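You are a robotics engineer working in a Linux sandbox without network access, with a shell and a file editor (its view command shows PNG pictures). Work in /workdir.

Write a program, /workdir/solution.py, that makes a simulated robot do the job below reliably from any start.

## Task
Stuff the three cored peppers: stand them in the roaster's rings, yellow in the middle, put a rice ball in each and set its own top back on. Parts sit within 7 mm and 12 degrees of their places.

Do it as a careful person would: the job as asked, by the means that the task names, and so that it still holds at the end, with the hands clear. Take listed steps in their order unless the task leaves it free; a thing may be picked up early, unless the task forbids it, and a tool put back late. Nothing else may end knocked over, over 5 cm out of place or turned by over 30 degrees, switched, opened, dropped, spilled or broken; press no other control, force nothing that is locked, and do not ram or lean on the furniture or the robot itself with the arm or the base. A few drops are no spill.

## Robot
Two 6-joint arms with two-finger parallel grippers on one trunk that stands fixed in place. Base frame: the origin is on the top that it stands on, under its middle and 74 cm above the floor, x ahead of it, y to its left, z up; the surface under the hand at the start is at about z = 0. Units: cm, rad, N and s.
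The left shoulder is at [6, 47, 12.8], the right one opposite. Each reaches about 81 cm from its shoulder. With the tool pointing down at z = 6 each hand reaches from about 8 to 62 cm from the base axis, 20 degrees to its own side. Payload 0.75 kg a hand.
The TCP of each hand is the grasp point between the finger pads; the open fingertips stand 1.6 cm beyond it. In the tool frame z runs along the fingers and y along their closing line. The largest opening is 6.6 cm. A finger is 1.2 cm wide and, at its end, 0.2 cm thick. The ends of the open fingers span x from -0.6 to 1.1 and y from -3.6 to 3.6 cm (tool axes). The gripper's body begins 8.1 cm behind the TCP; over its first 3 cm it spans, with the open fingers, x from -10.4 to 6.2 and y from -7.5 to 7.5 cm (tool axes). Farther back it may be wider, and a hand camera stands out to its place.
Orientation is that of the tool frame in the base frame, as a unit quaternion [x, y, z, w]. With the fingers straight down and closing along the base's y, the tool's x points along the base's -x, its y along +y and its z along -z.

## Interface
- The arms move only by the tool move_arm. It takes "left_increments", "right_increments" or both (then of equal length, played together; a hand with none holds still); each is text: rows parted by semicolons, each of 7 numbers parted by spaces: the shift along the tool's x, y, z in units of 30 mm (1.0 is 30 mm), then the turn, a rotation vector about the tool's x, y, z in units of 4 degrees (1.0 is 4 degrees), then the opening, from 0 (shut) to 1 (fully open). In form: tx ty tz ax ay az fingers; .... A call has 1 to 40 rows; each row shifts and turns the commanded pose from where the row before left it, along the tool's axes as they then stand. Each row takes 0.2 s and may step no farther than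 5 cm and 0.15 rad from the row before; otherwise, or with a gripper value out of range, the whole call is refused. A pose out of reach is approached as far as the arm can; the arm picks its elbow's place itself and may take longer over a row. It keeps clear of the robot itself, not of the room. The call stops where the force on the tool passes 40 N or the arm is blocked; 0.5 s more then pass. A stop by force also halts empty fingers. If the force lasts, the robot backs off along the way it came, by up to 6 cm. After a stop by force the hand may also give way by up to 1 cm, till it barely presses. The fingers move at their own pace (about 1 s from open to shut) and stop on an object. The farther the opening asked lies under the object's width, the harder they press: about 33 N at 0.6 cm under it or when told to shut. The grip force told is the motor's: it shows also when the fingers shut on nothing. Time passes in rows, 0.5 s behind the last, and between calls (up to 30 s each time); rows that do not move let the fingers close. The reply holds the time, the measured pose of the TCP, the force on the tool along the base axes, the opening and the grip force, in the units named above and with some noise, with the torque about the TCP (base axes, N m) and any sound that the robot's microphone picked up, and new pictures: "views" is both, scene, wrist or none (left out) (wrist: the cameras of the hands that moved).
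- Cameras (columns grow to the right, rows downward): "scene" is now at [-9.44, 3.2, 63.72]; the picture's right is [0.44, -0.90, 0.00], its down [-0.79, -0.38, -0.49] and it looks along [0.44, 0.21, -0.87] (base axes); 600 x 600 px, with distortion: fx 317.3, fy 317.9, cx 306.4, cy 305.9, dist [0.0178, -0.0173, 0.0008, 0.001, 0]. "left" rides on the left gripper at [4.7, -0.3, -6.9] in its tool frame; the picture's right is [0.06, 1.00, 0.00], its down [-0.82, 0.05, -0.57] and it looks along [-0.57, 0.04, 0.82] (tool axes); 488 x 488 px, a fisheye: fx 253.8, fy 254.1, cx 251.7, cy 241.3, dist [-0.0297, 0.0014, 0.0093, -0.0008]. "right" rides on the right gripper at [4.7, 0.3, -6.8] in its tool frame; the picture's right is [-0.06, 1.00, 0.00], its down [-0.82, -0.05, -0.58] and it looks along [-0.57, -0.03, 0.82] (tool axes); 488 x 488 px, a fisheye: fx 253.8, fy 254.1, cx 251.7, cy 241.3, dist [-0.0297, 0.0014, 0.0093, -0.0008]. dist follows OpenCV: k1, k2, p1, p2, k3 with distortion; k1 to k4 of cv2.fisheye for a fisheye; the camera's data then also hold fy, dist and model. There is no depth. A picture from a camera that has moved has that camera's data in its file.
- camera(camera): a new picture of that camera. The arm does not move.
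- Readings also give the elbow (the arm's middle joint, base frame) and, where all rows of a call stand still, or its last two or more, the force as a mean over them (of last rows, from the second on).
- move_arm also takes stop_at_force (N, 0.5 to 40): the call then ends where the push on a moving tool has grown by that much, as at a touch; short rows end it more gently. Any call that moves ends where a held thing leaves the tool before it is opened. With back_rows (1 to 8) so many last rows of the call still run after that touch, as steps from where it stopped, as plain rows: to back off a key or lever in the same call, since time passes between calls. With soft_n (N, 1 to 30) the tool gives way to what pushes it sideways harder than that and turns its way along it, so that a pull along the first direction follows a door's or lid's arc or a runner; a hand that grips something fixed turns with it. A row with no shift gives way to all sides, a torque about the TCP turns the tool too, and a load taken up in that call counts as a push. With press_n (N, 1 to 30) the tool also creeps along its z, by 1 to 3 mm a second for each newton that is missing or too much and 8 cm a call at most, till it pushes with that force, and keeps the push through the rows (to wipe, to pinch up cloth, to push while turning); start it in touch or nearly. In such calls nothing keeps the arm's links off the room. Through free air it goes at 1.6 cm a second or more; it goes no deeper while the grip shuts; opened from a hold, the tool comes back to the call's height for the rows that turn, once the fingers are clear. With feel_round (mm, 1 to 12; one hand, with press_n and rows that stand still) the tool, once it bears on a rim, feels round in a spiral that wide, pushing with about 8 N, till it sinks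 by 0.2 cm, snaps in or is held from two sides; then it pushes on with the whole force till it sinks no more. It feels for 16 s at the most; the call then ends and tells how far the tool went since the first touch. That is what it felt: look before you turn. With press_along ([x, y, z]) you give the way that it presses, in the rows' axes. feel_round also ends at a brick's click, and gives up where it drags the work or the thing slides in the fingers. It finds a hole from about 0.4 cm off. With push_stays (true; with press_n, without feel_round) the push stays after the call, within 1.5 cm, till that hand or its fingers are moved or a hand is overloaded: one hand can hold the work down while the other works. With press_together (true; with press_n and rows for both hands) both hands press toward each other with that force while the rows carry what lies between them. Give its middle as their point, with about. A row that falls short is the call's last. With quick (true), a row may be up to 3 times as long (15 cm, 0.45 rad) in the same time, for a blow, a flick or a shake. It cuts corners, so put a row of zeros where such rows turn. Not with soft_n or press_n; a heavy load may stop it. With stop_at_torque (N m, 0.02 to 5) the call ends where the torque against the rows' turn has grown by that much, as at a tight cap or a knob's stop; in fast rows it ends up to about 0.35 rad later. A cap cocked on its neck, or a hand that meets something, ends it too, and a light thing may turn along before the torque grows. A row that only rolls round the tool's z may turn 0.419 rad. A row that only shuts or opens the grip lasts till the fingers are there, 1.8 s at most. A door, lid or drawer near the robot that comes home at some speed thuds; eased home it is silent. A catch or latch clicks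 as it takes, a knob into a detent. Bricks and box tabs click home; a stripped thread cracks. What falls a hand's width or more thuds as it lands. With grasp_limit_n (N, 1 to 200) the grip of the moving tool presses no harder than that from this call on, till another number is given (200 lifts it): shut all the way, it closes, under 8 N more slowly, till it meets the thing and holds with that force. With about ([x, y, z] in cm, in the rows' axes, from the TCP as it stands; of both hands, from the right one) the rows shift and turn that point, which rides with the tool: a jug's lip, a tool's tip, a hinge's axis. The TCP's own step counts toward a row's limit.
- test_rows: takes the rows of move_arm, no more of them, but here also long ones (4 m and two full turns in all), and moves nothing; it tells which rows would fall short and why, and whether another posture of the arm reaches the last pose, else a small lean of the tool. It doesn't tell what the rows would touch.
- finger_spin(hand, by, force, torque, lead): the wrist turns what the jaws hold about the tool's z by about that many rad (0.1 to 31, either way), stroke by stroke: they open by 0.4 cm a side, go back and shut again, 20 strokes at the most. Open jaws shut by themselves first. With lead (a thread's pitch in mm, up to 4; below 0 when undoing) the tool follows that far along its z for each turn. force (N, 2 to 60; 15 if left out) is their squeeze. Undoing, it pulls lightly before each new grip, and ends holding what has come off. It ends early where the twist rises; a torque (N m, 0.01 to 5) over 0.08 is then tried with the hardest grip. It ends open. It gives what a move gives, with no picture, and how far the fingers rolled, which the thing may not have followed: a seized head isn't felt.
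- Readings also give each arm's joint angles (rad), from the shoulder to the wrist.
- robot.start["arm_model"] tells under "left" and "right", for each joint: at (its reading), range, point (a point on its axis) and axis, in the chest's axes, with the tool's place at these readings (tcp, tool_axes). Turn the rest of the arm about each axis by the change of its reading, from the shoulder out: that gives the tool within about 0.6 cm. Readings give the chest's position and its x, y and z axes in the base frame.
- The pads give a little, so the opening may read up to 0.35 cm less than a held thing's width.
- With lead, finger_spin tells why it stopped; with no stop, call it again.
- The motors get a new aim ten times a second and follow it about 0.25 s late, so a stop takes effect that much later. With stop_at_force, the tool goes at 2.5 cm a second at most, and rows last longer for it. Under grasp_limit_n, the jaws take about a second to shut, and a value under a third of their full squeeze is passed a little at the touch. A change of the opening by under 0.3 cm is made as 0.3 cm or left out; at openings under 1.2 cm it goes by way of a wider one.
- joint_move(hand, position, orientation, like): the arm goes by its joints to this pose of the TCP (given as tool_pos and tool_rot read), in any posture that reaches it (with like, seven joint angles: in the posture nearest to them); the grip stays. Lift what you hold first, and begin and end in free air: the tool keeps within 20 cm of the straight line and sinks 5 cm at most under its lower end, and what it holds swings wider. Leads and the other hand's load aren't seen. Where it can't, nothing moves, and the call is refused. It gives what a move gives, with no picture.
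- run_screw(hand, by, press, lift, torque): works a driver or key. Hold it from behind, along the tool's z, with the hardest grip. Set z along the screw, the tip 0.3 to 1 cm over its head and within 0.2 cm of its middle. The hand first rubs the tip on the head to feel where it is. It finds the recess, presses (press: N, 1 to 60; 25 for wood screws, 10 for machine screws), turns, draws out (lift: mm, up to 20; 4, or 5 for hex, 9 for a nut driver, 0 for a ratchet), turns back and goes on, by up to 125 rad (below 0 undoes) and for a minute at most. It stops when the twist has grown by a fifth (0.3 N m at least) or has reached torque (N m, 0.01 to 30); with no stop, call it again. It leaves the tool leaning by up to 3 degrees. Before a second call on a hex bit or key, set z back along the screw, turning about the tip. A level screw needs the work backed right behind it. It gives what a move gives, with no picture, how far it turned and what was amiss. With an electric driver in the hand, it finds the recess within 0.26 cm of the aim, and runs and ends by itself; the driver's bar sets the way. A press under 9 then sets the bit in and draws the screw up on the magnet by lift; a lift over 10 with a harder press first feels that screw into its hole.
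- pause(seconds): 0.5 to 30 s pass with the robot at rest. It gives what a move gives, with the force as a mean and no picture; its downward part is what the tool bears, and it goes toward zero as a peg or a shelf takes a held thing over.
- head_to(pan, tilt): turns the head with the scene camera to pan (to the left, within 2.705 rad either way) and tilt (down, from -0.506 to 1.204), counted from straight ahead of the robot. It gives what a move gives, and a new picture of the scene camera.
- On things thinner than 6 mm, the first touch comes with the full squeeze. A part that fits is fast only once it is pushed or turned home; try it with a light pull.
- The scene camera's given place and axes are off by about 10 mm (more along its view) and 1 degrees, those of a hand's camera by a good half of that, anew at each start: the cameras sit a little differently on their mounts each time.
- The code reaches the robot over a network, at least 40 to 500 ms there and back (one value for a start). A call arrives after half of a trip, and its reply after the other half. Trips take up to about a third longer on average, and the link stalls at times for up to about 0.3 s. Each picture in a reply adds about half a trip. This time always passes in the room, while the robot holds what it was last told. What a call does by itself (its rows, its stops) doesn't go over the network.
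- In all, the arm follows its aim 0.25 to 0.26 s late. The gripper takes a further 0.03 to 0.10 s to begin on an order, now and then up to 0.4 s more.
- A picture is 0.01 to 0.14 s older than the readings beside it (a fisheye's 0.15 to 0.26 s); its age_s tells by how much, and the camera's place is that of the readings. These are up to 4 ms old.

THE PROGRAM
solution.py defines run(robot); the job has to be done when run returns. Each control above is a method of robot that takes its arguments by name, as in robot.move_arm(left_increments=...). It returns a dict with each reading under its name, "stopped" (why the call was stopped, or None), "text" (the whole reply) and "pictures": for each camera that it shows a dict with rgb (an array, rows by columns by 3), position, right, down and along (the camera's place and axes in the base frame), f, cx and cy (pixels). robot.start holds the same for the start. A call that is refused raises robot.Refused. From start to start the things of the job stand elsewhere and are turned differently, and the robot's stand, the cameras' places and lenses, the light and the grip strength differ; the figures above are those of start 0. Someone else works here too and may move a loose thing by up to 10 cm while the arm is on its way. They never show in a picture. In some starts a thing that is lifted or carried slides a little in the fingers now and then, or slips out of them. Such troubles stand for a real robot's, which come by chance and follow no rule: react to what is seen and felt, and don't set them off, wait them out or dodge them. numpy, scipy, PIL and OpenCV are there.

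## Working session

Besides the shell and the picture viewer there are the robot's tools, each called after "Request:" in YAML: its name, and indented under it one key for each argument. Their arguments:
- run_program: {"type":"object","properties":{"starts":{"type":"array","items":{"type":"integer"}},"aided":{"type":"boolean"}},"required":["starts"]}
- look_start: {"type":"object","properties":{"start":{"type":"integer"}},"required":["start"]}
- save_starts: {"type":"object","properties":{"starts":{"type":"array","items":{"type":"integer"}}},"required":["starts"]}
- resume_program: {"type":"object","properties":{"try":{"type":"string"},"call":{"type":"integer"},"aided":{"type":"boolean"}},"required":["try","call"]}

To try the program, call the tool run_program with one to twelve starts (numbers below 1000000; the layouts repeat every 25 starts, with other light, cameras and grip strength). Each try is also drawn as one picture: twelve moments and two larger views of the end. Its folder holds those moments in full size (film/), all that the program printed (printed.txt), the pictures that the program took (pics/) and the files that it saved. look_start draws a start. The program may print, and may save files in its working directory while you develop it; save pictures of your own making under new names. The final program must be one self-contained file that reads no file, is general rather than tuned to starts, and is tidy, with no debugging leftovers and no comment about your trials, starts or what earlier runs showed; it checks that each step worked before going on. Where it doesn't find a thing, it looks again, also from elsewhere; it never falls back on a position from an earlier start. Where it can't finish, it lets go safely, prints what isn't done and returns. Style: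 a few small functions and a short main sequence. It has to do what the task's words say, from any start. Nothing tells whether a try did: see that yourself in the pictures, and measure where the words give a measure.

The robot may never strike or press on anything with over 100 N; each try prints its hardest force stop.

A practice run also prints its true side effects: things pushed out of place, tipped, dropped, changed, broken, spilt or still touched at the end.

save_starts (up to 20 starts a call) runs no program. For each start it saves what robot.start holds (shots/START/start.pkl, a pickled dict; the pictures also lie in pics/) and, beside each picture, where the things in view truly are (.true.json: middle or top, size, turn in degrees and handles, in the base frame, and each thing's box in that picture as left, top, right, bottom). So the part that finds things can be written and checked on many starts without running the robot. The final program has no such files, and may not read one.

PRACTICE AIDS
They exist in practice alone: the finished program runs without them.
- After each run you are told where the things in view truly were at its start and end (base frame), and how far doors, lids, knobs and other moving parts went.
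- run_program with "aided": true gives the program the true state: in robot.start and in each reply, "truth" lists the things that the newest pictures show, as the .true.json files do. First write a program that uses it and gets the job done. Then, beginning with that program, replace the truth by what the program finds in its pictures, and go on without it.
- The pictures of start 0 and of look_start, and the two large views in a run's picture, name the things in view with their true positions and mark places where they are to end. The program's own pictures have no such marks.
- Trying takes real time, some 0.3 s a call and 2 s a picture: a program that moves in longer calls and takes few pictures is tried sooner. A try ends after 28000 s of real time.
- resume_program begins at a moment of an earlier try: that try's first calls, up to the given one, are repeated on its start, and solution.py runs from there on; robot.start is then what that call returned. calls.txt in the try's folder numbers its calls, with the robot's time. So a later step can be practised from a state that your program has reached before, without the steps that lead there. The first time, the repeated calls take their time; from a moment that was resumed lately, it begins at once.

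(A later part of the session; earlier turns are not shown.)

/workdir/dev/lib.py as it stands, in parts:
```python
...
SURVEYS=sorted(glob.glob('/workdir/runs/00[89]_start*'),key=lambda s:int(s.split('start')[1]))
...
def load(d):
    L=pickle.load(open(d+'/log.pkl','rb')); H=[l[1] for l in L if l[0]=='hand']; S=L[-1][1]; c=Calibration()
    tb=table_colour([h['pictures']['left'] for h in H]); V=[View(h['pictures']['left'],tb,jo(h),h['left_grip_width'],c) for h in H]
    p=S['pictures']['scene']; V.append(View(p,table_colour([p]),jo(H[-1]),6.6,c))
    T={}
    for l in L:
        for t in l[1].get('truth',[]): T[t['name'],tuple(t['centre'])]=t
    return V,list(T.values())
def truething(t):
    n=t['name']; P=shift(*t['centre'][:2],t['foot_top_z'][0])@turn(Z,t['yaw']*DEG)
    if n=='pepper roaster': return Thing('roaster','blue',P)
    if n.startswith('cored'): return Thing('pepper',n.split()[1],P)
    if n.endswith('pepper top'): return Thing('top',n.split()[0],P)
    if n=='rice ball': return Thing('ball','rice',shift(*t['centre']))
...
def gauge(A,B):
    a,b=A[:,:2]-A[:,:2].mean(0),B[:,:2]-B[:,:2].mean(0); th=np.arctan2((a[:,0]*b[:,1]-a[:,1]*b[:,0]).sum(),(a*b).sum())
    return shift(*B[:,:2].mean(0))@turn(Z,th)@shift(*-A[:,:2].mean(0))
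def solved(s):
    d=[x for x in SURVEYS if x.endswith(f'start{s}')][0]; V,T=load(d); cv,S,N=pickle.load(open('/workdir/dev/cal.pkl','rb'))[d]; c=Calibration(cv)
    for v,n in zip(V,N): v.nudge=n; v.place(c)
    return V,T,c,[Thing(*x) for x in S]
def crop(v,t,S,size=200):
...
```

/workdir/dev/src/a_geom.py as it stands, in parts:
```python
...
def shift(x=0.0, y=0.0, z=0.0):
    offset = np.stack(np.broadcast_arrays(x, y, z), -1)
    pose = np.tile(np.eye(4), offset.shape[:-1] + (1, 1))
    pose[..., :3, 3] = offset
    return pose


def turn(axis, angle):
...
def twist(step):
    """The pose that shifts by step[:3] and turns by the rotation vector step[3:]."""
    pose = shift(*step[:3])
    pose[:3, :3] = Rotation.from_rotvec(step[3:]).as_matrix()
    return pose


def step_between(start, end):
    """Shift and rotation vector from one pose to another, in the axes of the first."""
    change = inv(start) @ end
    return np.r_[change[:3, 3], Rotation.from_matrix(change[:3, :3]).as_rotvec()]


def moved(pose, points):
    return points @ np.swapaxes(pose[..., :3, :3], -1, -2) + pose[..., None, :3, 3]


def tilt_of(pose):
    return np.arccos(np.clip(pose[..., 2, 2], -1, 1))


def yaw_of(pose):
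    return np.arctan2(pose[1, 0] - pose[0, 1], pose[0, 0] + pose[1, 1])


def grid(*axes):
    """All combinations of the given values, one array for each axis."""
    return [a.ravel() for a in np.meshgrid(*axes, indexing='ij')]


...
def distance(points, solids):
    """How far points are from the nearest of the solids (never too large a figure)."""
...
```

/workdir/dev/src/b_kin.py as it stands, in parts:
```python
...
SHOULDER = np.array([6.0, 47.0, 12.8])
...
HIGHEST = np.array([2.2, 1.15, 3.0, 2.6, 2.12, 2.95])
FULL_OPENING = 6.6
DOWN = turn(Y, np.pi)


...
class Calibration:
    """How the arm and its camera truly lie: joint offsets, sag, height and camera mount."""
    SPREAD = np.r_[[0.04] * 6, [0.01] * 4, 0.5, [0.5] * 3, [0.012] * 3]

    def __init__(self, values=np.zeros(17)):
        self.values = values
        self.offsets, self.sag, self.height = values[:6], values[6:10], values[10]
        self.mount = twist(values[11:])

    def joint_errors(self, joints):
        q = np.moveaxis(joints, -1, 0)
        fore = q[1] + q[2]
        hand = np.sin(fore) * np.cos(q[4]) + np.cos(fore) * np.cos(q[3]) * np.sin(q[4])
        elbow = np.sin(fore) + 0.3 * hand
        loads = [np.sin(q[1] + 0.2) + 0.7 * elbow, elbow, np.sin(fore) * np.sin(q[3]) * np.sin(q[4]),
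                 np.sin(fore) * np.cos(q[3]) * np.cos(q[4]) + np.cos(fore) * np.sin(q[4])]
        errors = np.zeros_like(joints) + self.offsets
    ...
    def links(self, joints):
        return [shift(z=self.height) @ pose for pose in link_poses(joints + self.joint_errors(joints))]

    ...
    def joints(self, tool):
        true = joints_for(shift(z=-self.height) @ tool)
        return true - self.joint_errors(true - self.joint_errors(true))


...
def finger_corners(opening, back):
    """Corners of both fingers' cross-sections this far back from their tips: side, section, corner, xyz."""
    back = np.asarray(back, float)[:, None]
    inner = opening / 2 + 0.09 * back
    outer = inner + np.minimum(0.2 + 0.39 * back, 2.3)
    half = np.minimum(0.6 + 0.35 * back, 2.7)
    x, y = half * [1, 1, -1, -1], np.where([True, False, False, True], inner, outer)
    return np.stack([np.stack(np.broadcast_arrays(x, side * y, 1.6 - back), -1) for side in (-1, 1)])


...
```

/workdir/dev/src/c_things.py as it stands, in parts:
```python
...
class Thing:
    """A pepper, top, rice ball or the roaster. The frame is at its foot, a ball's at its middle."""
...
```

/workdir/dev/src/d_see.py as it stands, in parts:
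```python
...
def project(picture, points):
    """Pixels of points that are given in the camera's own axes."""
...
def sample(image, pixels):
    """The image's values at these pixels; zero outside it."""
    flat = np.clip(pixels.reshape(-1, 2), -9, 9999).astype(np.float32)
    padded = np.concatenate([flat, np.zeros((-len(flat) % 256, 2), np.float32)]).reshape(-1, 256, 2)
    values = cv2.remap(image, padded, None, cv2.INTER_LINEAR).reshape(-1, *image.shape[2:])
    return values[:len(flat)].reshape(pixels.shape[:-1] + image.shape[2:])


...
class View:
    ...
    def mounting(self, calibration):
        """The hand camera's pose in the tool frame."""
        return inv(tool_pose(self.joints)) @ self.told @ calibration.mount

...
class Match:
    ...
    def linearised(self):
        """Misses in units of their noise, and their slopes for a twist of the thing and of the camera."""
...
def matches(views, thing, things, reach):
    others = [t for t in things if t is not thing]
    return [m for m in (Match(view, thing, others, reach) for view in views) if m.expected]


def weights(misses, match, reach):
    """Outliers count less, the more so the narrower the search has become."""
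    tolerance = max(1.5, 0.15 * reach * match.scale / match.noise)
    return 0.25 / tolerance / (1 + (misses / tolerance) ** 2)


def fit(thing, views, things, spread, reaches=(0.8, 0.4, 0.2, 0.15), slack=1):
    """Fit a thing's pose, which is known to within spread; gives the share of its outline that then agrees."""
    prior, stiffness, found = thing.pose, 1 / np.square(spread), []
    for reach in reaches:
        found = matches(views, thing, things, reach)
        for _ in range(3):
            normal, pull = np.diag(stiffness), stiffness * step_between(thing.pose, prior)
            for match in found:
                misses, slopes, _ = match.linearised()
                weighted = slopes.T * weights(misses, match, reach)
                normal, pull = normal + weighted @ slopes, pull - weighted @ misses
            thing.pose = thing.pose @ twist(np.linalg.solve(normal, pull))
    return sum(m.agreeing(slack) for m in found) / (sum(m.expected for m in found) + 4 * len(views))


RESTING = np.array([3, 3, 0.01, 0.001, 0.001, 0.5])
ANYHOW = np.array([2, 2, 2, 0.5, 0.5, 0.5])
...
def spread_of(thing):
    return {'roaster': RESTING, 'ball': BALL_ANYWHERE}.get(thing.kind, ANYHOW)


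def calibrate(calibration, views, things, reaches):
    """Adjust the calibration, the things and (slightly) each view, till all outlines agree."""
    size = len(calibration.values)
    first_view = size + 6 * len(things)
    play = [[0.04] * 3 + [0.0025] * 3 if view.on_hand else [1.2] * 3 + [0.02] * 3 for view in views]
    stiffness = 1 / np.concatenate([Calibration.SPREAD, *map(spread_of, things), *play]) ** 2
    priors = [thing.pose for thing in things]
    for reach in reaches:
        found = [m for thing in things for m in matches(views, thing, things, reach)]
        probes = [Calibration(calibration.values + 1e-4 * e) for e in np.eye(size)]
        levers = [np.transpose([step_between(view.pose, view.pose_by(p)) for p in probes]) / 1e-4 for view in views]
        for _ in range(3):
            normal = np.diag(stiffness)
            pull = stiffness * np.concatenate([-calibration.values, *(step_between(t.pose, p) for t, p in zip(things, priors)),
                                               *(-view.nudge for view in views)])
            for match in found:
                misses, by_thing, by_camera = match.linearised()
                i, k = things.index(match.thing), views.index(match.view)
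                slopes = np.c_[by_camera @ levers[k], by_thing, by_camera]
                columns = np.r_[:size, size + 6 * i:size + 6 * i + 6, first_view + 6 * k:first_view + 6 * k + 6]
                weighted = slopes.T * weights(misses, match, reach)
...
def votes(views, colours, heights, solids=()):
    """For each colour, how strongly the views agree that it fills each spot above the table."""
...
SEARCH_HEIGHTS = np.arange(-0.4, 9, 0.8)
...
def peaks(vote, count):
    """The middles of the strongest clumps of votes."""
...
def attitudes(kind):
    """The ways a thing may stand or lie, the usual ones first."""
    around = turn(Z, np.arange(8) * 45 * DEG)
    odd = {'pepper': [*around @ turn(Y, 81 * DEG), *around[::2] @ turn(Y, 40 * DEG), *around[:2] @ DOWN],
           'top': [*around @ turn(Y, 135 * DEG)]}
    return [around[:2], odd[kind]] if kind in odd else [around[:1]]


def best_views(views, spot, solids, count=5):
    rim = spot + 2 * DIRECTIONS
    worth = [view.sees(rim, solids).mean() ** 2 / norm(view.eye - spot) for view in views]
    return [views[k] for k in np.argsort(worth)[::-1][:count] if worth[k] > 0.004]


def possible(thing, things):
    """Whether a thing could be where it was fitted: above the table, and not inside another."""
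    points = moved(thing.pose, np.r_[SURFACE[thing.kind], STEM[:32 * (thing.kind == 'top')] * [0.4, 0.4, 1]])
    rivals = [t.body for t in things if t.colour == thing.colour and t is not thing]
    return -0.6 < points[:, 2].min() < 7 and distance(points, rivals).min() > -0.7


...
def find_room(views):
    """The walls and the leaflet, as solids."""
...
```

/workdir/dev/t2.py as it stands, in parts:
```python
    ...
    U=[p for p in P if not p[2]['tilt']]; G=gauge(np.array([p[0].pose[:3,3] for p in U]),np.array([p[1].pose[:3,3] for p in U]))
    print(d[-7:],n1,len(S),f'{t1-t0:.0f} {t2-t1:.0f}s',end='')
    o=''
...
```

```bash
cd /workdir/dev/src
python - <<'E'
s=open('b_kin.py').read()
s=s.replace("""    half = np.minimum(0.6 + 0.35 * back, 2.7)
    x, y = half * [1, 1, -1, -1],""","""    half = np.minimum(0.55 + 0.35 * back, 2.6)
    x, y = PAD[X] + half * [1, 1, -1, -1],""").replace("FULL_OPENING = 6.6\n","FULL_OPENING = 6.6\nPAD = np.array([0.28, 0.0, 0.9])\n")
open('b_kin.py','w').write(s)
s=open('d_see.py').read()
s=s.replace('''def calibrate(calibration, views, things, reaches):
    """Adjust the calibration, the things and (slightly) each view, till all outlines agree."""''','''def fingertip_misses(views):
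    """A function that tells by how many pixels a calibration misses the corners of the open fingertips."""
    views = [view for view in views if view.on_hand]
    image = np.percentile([view.rgb.mean(2) for view in views], 70, axis=0).astype(np.float32)
    corners = np.array([[0.8, side * views[0].width / 2, 1.64] for side in (-1, 1)])

    def expected(calibration):
        return project(views[0].picture, moved(inv(views[0].mounting(calibration)), corners))

    found = []
    for inward, middle in zip((0.7, -0.7), expected(Calibration())):
        patch = middle + np.stack(grid(*[np.arange(-60, 60, 0.25)] * 2), 1)
        level = sample(image, patch)
        dark = patch[level < np.percentile(level, [4, 60]).mean()]
        found.append(dark[np.argmax(dark @ [inward, -1])])
    return lambda calibration: (expected(calibration) - found).ravel()


def calibrate(calibration, views, things, reaches):
    """Adjust the calibration, the things and (slightly) each view, till outlines and fingertips agree."""''')
s=s.replace('''    priors = [thing.pose for thing in things]
''','''    priors, tips = [thing.pose for thing in things], fingertip_misses(views)
''').replace('''/ 1e-4 for view in views]
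''','''/ 1e-4 for view in views]
        tip_slopes = np.array([tips(p) - tips(calibration) for p in probes]) / 1e-4
''').replace('''            for match in found:
                misses, by_thing''','''            weighted = tip_slopes * 2 / (1 + (tips(calibration) / 5) ** 2)
            normal[:size, :size] += weighted @ tip_slopes.T
            pull[:size] -= weighted @ tips(calibration)
            for match in found:
                misses, by_thing''')
open('d_see.py','w').write(s)
E
cd ..; sed -i "s/f'{t1-t0:.0f} {t2-t1:.0f}s',end='')/f'{t2-t1:.0f}s',abs(fingertip_misses(V)(c)).max().round(1),end='')/" t2.py; python t2.py | cut -c1-230 | sed 's/ rb.*//'
cat > t3.py <<'E'
from lib import *
V,T,c,S=solved(19); room=find_room(V); vote=votes(V,['green'],SEARCH_HEIGHTS,room[2:])['green']; sp=peaks(vote,4); print(sp)
spot=min(sp,key=lambda s:norm(s[:2]-[57.7,54])); near=best_views(V,spot,room[2:]); R=[]
for a in [*attitudes('pepper')[0],*attitudes('pepper')[1]]:
    t=Thing('pepper','green',shift(*spot)@a@shift(z=-3)); s1=fit(t,near,S,ANYHOW,(1.5,.8),3); s2=fit(t,near,S,ANYHOW,(.8,.5,.3,.2)); R.append((s2,t)); print(f'{s1:.2f} {s2:.2f}',t.pose[:3,2],end=';')
t=max(R,key=lambda r:r[0])[1]; print(t.middle,possible(t,S))
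cv2.imwrite('t.png',np.hstack([crop(v,t,S) for v in near]))
E
python t3.py
```

```text
_start1 7 10 9s 1.3 br7(-0,-0,-0 0 0) yp9[T81>82] rp9(-0,1,1 -1 2) gp8(0,2,-1 0 2) yt10(0,-0,1 -0 2) rt9(-0,0,2 -0 2) gt9[T15>12]
_start3 7 10 5s 0.8 br8(0,-0,0 0 0) yp9(1,1,0 -0 1) rp9(2,0,0 0 1) gp8(-1,-0,-3 0 1) yt9[T15>16] rt9[T13>13] gt9[T20>19]
_start5 7 10 5s 0.4 br8(-0,-0,-0 1 0) yp9(-0,0,-0 -0 0) rp9(1,1,-1 0 0) gp8(-1,-0,-2 -0 1) yt10(-1,1,-0 -0 1) rt10(-1,-0,-2 0 3) gt10(1,0,-3 -0 1)
_start6 7 10 10s 0.9 br7(0,-0,-0 -0 0) yp9(-0,2,-2 -1 1) rp8[T81>81] gp8(0,-1,-1 0 1) yt8(-0,-1,1 -0 1) rt10(0,-0,-1 -1 2) gt9[T11>9]
start12 7 10 5s 1.4 br8(0,-0,-0 0 0) yp9(-0,1,0 0 1) rp9(-0,1,2 1 3) gp8(1,1,-0 2 2) yt9(-0,0,1 0 1) rt9(0,-1,1 1 3) gt10(0,-1,1 0 2)
start14 7 10 9s 0.9 br7(0,-0,-0 0 0) yp9(0,0,-0 1 0) rp9[T82>81] gp7(0,-0,-1 -0 0) yt10(0,0,-0 0 1) rt9[T14>14] gt10(-0,0,-1 0 1)
start16 7 10 7s 0.6 br7(-2,0,-0 1 0) yp9(-1,2,-0 1 1) rp10(-1,2,1 1 1) gp6(10,-7,67 -0 157) yt9(-3,0,1 -0 1) rt10[T12>13] gt9(-3,1,2 1 3)
start17 7 10 7s 0.5 br8(-0,1,0 0 0) yp7(0,-0,-1 0 1) rp9(-0,0,1 -0 0) gp8(-1,-1,-3 1 2) yt10(1,1,-1 0 1) rt9[T17>17] gt9(1,1,-0 -0 2)
start19 6 9 10s 1.3 br7(-0,-1,-0 0 0) yp8(-0,1,-1 -1 1) rp8(1,1,-4 0 1) yt8(-0,-0,-5 0 5) rt9[T12>14] gt9(-0,-1,-2 -0 1)
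start20 7 10 5s 0.9 br9(0,-0,-0 -0 0) yp9(-1,1,1 0 1) rp9(0,1,0 -1 0) gp8[T23>23] yt9[T12>13] rt10(0,-0,-1 -1 3) gt10(-0,0,-1 1 1)
start24 7 10 7s 0.7 br8(-0,-0,0 -0 0) yp9(1,0,0 -0 1) rp9(0,1,-0 0 1) gp7(-1,-1,-1 1 1) yt10(-1,-1,0 0 1) rt10(0,-1,0 0 2) gt10(-1,1,-0 1 2)
[array([58.4, 54.8,  2. ]), array([41.6, 22. ,  0.4]), array([55.2, 54. ,  4.4]), array([60.8, 57.2,  0.4])]
0.69 0.40 [ 0.22 -0.11  0.97];0.67 0.39 [ 0.17 -0.18  0.97];0.91 0.77 [0.99 0.1  0.12];0.60 0.43 [0.93 0.36 0.1 ];0.60 0.35 [-0.18  0.97  0.17];0.61 0.38 [-0.83  0.55  0.06];0.76 0.47 [-1.    0.04  0.  ];0.61 0.43 [-0.91 -0.41  0.05];0.63 0.34 [-0.15 -0.96  0.23];0.61 0.37 [ 0.78 -0.58  0.24];0.75 0.54 [ 0.8  -0.07  0.6 ];0.63 0.38 [-0.2   0.58  0.79];0.70 0.49 [-0.71 -0.09  0.7 ];0.73 0.39 [ 0.15 -0.51  0.84];0.76 0.49 [-0.07  0.19 -0.98];0.73 0.48 [-0.27  0.18 -0.95];[57.9  54.69  2.01] False
```

```bash
cd /workdir/dev; cat > t5.py <<'E'
from lib import *
import lib
out=[]
for d in SURVEYS:
    V,T,c,S=solved(int(d.split('start')[1])); TT=[truething(t) for t in T if truething(t) and not t['tilt'] and t['name']!='rice ball']; D=[]
    P=[(s,t) for s in S for t in TT if s.name==t.name and norm(s.middle-t.middle)<3]; G=gauge(np.array([p[0].middle for p in P]),np.array([p[1].middle for p in P]))
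    for v in V[:12]:
        C=G@v.pose; C0=C
        for reach in (1,.5,.3,.15):
            v.pose=C; v.eye=C[:3,3]; v.inverse=inv(C); M=[m for t in TT for m in matches([v],t,TT,reach)]
            for _ in range(3):
                H=np.diag(1/np.r_[[1]*3,[.03]*3]**2); g=H@step_between(C,C0)
                for m in M:
                    r,_,J=m.linearised(); W=J.T*weights(r,m,reach); H=H+W@J; g=g-W@r
                C=C@twist(np.linalg.solve(H,g)); v.inverse=inv(C)
        Cov=inv(H)+np.diag(np.r_[[.04]*3,[.002]*3]**2); D.append((v.joints,v.mounting(Calibration()),C,np.linalg.cholesky(inv(Cov)).T))
    out.append(D)
pickle.dump(out,open('cams.pkl','wb'))
E
python t5.py; cat > t6.py <<'E'
from lib import *
from scipy.optimize import least_squares
out=pickle.load(open('cams.pkl','rb'))
def model(x,q,Mo):
    c=Calibration(x[:17]); q=q+c.joint_errors(q)+x[29:35]*(q-[.6,0,1.7,0,1.3,0]); e=x[17:]
    T=shift(e[0],e[1],c.height)@shift(*SHOULDER)@turn(X,e[2])@turn(Y,e[3])@turn(Z,-q[:,0])@turn(X,e[4])@turn(Y,q[:,1])@shift(*UPPER_ARM*(1+e[5]))@turn(X,e[6])@turn(Y,q[:,2])@shift(z=FOREARM*(1+e[7]))@turn(X,e[8])@turn(Z,-q[:,3])@turn(Y,q[:,4])@turn(X,e[9])@turn(Z,-q[:,5])@shift(z=HAND)
    return T@Mo@c.mount
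sets={'basic':[],'xy':[17,18],'tilt':[19,20],'skew':[21,23,25,26],'len':[22,24],'gain':[29,30,31,32,33,34]}
big=np.r_[Calibration.SPREAD,1,1,.02,.02,.02,.02,.02,.02,.02,.02,1,1,[.03]*6]
for name,idx in sets.items():
    I=list(range(17))+idx; res=[];Xs=[]
    for D in out:
        q,Mo,C,W=map(np.array,zip(*D))
        def F(y):
            x=np.zeros(35); x[I]=y; P=model(x,q,Mo); return np.r_[np.concatenate([w@step_between(c,p) for w,c,p in zip(W,C,P)]),y/big[I]]
        s=least_squares(F,np.zeros(len(I)),loss='soft_l1',f_scale=2); res.append(2*s.cost); Xs.append(s.x)
    Xs=np.array(Xs); print(name,np.round(res),'mean',Xs[:,17:].mean(0)*100,'sd',Xs[:,17:].std(0)*100, 'st19',Xs[8,17:]*100)
    if name=='basic': print('  mean',Xs.mean(0)/big[:17],'\n  sd',Xs.std(0)/big[:17],'\n  19',Xs[8]/big[:17])
E
python t6.py
```

```text
basic [241.  84. 179.  65.  36.  89. 111. 115. 224.  83. 177.] mean [] sd [] st19 []
  mean [ 0.14  0.03  0.05 -0.38 -0.02 -0.3  -0.09 -0.22 -0.03  0.02  0.07  0.07  0.37 -0.24 -0.08 -0.39 -0.27] 
  sd [0.42 0.19 0.23 1.03 0.32 1.21 0.4  0.57 0.35 0.44 0.27 0.5  0.76 1.48 0.61 0.56 0.51] 
  19 [ 1.08  0.09  0.07 -2.89 -0.16 -0.75 -0.08 -0.54  0.01 -0.67 -0.39 -0.53  1.42 -1.82 -0.87 -1.27 -0.55]
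xy [ 60.  59.  87.  63.  32.  31.  70. 101. 128.  39.  41.] mean [ 4.96 -6.08] sd [28.21 16.46] st19 [  2.2  -41.89]
tilt [235.  81. 135.  48.  31.  83.  87.  82. 164.  77. 173.] mean [0.3  0.09] sd [0.33 0.56] st19 [ 0.79 -1.01]
skew [209.  80. 165.  59.  33.  77.  99. 111. 188.  76. 166.] mean [0.41 0.03 0.17 0.2 ] sd [0.93 0.23 0.64 0.3 ] st19 [ 2.45 -0.18  0.17  0.86]
len [229.  83. 174.  64.  34.  85.  89. 114. 223.  80. 166.] mean [-0.14 -0.11] sd [0.54 0.62] st19 [0.38 0.1 ]
gain [154.  65. 123.  62.  31.  72.  81. 114. 198.  75. 159.] mean [-0.16  0.   -0.16 -0.2  -0.13 -0.02] sd [0.41 1.12 0.59 0.71 0.94 0.07] st19 [-0.46  1.53  0.75 -0.1   1.91  0.05]
```

```bash
cd /workdir/dev; sed -i "s/I=list(range(17))+idx/I=list(range(19))+idx/; s/'xy':\[17,18\],//; s/Xs\[:,17:\]/Xs[:,19:]/g; s/Xs\[8,17:\]/Xs[8,19:]/; s/big\[:17\]/big[:19]/g" t6.py; python t6.py
```

```text
basic [ 60.  59.  87.  63.  32.  31.  70. 101. 128.  39.  41.] mean [] sd [] st19 []
  mean [ 0.13 -0.07  0.11 -0.38 -0.02 -0.29  0.1  -0.24  0.01  0.04  0.03  0.06  0.36 -0.23 -0.1  -0.43 -0.21  0.05 -0.06] 
  sd [0.34 0.16 0.31 1.05 0.36 1.18 0.39 0.76 0.28 0.33 0.29 0.46 0.74 1.48 0.58 0.49 0.48 0.28 0.16] 
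  19 [ 0.92 -0.3   0.54 -2.9  -0.18 -0.83  0.71 -1.54  0.14 -0.39 -0.48 -0.52  1.38 -1.88 -0.92 -1.1  -0.37  0.02 -0.42]
tilt [46. 52. 41. 46. 27. 28. 46. 69. 45. 33. 32.] mean [0.27 0.12] sd [0.39 0.53] st19 [ 0.9  -0.97]
skew [ 52.  57.  86.  58.  30.  30.  66. 100. 120.  39.  40.] mean [0.12 0.03 0.05 0.14] sd [0.27 0.14 0.17 0.23] st19 [ 0.58 -0.21 -0.33  0.19]
len [ 50.  57.  82.  61.  31.  31.  63. 101. 126.  37.  41.] mean [-0.22 -0.25] sd [0.18 0.32] st19 [-0.34 -0.21]
gain [ 50.  56.  82.  58.  29.  31.  63.  99. 123.  33.  38.] mean [-0.02  0.12 -0.23 -0.17 -0.29 -0.03] sd [0.15 0.82 0.25 0.25 0.39 0.04] st19 [ 0.13  1.86 -0.05 -0.05  0.12  0.02]
```

```bash
cd /workdir/dev/src
python - <<'E'
s=open('b_kin.py').read()
s=s.replace('''joint offsets, sag, height and camera mount."""
    SPREAD = np.r_[[0.04] * 6, [0.01] * 4, 0.5, [0.5] * 3, [0.012] * 3]

    def __init__(self, values=np.zeros(17)):
        self.values = values
        self.offsets, self.sag, self.height = values[:6], values[6:10], values[10]
        self.mount = twist(values[11:])
''','''joint offsets, sag, the arm's footing and the camera's mount."""
    SPREAD = np.r_[[0.015] * 3, 0.05, 0.02, 0.05, [0.007] * 4, 0.3, [0.006] * 2, [0.4, 0.4, 0.8], [0.01] * 3]

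    def __init__(self, values=np.zeros(19)):
        self.values = values
        self.offsets, self.sag = values[:6], values[6:10]
        self.footing = shift(*SHOULDER) @ twist(np.r_[0, 0, values[10:13], 0]) @ shift(*-SHOULDER)
        self.mount = twist(values[13:])
''').replace('shift(z=self.height) @ pose','self.footing @ pose').replace('shift(z=-self.height) @ tool','inv(self.footing) @ tool')
open('b_kin.py','w').write(s)
s=open('d_see.py').read()
s=s.replace('''    stiffness = 1 / np.concatenate([Calibration.SPREAD, *map(spread_of, things), *play]) ** 2
    priors, tips = [thing.pose for thing in things], fingertip_misses(views)
''','''    standing = [abs(t.pose[2, 3]) < 0.45 and tilt_of(t.pose) < 5 * DEG for t in things]
    spreads = [np.array([3, 3, 0.03, 0.01, 0.01, 0.5]) if flat and t.kind != 'roaster' else spread_of(t)
               for t, flat in zip(things, standing)]
    priors = [shift(*t.pose[:2, 3]) @ turn(Z, yaw_of(t.pose)) if flat else t.pose for t, flat in zip(things, standing)]
    stiffness = 1 / np.concatenate([Calibration.SPREAD, *spreads, *play]) ** 2
    tips = fingertip_misses(views)
''')
s=s.replace("RESTING = np.array([3, 3, 0.01, 0.001, 0.001, 0.5])","RESTING = np.array([3, 3, 0.005, 0.0003, 0.0003, 0.5])")
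s=s.replace("return -0.6 < points[:, 2].min() < 7 and distance(points, rivals).min() > -0.7","""highest_rest = 3.4 if any(t.kind == 'roaster' and distance(thing.middle, t.solids) < 5 for t in things) else 1.6
    return (-0.5 * slack < points[:, 2].min() < highest_rest + 3 * (thing.kind != 'pepper')
            and distance(points, rivals).min() > -0.7)""").replace("def possible(thing, things):","def possible(thing, things, slack):").replace("possible(thing, things):","possible(thing, things, slack):")
s=s.replace('above the table, and not inside another','resting on something, and not inside another')
open('d_see.py','w').write(s)
E
cd ..; python t2.py | cut -c1-250
```

```text
_start1 7 10 11s 1.4 br7(-0,-0,-0 0 0) yp9[T81>81] rp9(-0,1,2 -1 1) gp8(0,1,-0 -0 1) yt10(0,-0,0 -0 2) rt9(0,0,0 -0 0) gt9[T15>12] rb9(-0,-1,-4) rb8(1,-0,-4) rb8(-0,-1,-4)
_start3 7 10 5s 0.7 br8(-0,-0,-0 0 0) yp9(0,0,0 -0 1) rp9(1,0,0 1 1) gp8(-0,-1,-0 -0 0) yt9[T15>16] rt9[T13>14] gt9[T20>19] rb9(-0,0,-3) rb9(-1,0,-3) rb9(-0,-0,-2)
_start5 7 10 6s 0.5 br8(-0,-0,0 1 0) yp9(-0,1,-0 -0 0) rp9(1,1,0 0 1) gp8(-1,-0,-0 -0 0) yt9(-1,1,0 -0 0) rt10(-1,-0,0 0 3) gt10(1,0,0 0 0) rb9(1,-1,-3) rb9(0,-1,-2) rb9(0,-0,-3)
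_start6 7 10 11s 0.9 br7(1,-0,-0 -0 0) yp9(0,2,-0 -1 1) rp8[T81>81] gp8(-0,-1,-0 -0 1) yt8(-0,-1,-0 0 0) rt10(0,-0,0 -1 0) gt9[T11>9] rb8(-0,0,-2) rb9(-0,0,-2) rb8(-0,0,-2)
start12 7 10 5s 1.3 br8(0,0,-0 0 0) yp9(-0,0,0 0 0) rp9(-0,0,0 0 0) gp8(0,0,-0 3 0) yt9(-0,1,0 0 0) rt9(0,-0,0 1 3) gt10(0,-0,0 0 2) rb9(-1,-1,-2) rb9(0,-0,-2) rb8(-0,-0,-1)
start14 7 10 11s 0.9 br7(0,-0,0 0 0) yp9(0,0,-0 1 0) rp9[T82>81] gp7(0,-0,-0 0 0) yt10(0,0,-0 0 0) rt9[T14>14] gt10(-0,0,0 0 1) rb9(-0,0,-2) rb9(1,-0,-3) rb9(-1,-1,-2)
start16 7 10 8s 0.6 br7(-2,0,0 1 0) yp9(-1,2,-0 1 0) rp10(-1,2,0 1 0) gp6(10,-8,66 1 157) yt9(-3,0,-0 -0 1) rt10[T12>13] gt10(-3,1,0 1 2) rb9(0,-0,-2) rb9(0,1,-2) rb9(-0,1,-2)
start17 7 10 9s 0.6 br8(-0,1,0 0 0) yp7(-0,0,-0 1 0) rp9(-0,0,0 0 0) gp8(-0,-0,-0 1 1) yt10(0,1,0 0 0) rt9[T17>17] gt9(0,1,1 -0 2) rb9(1,-1,-4) rb9(0,-1,-3) rb8(-1,-1,-4)
start19 7 10 9s 1.1 br7(-0,-0,0 0 0) yp8(-0,1,0 -1 0) rp8(1,1,-0 0 1) gp8[T81>83] yt8(-0,-0,-1 0 4) rt9[T12>14] gt9(-0,-1,-0 -0 0) rb9(-0,-1,-2) rb8(-0,0,-3) rb8(0,-0,-3)
start20 7 10 5s 1.0 br9(0,-0,0 -0 0) yp9(-1,1,0 0 0) rp9(0,1,-0 -1 0) gp8[T23>23] yt9[T12>13] rt10(-0,-0,0 -1 2) gt10(-0,0,-0 1 0) rb9(-0,0,-3) rb9(-0,-1,-3) rb9(1,-1,-3)
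start24 7 10 8s 0.7 br8(-0,-0,0 -0 0) yp9(1,0,0 -0 0) rp9(0,1,-0 0 0) gp7(-1,-0,-0 1 0) yt10(-0,-1,1 0 1) rt10(0,-1,1 0 2) gt9(-1,1,0 0 2) rb9(0,0,-2) rb9(0,0,-2) rb9(-0,1,-2)
```

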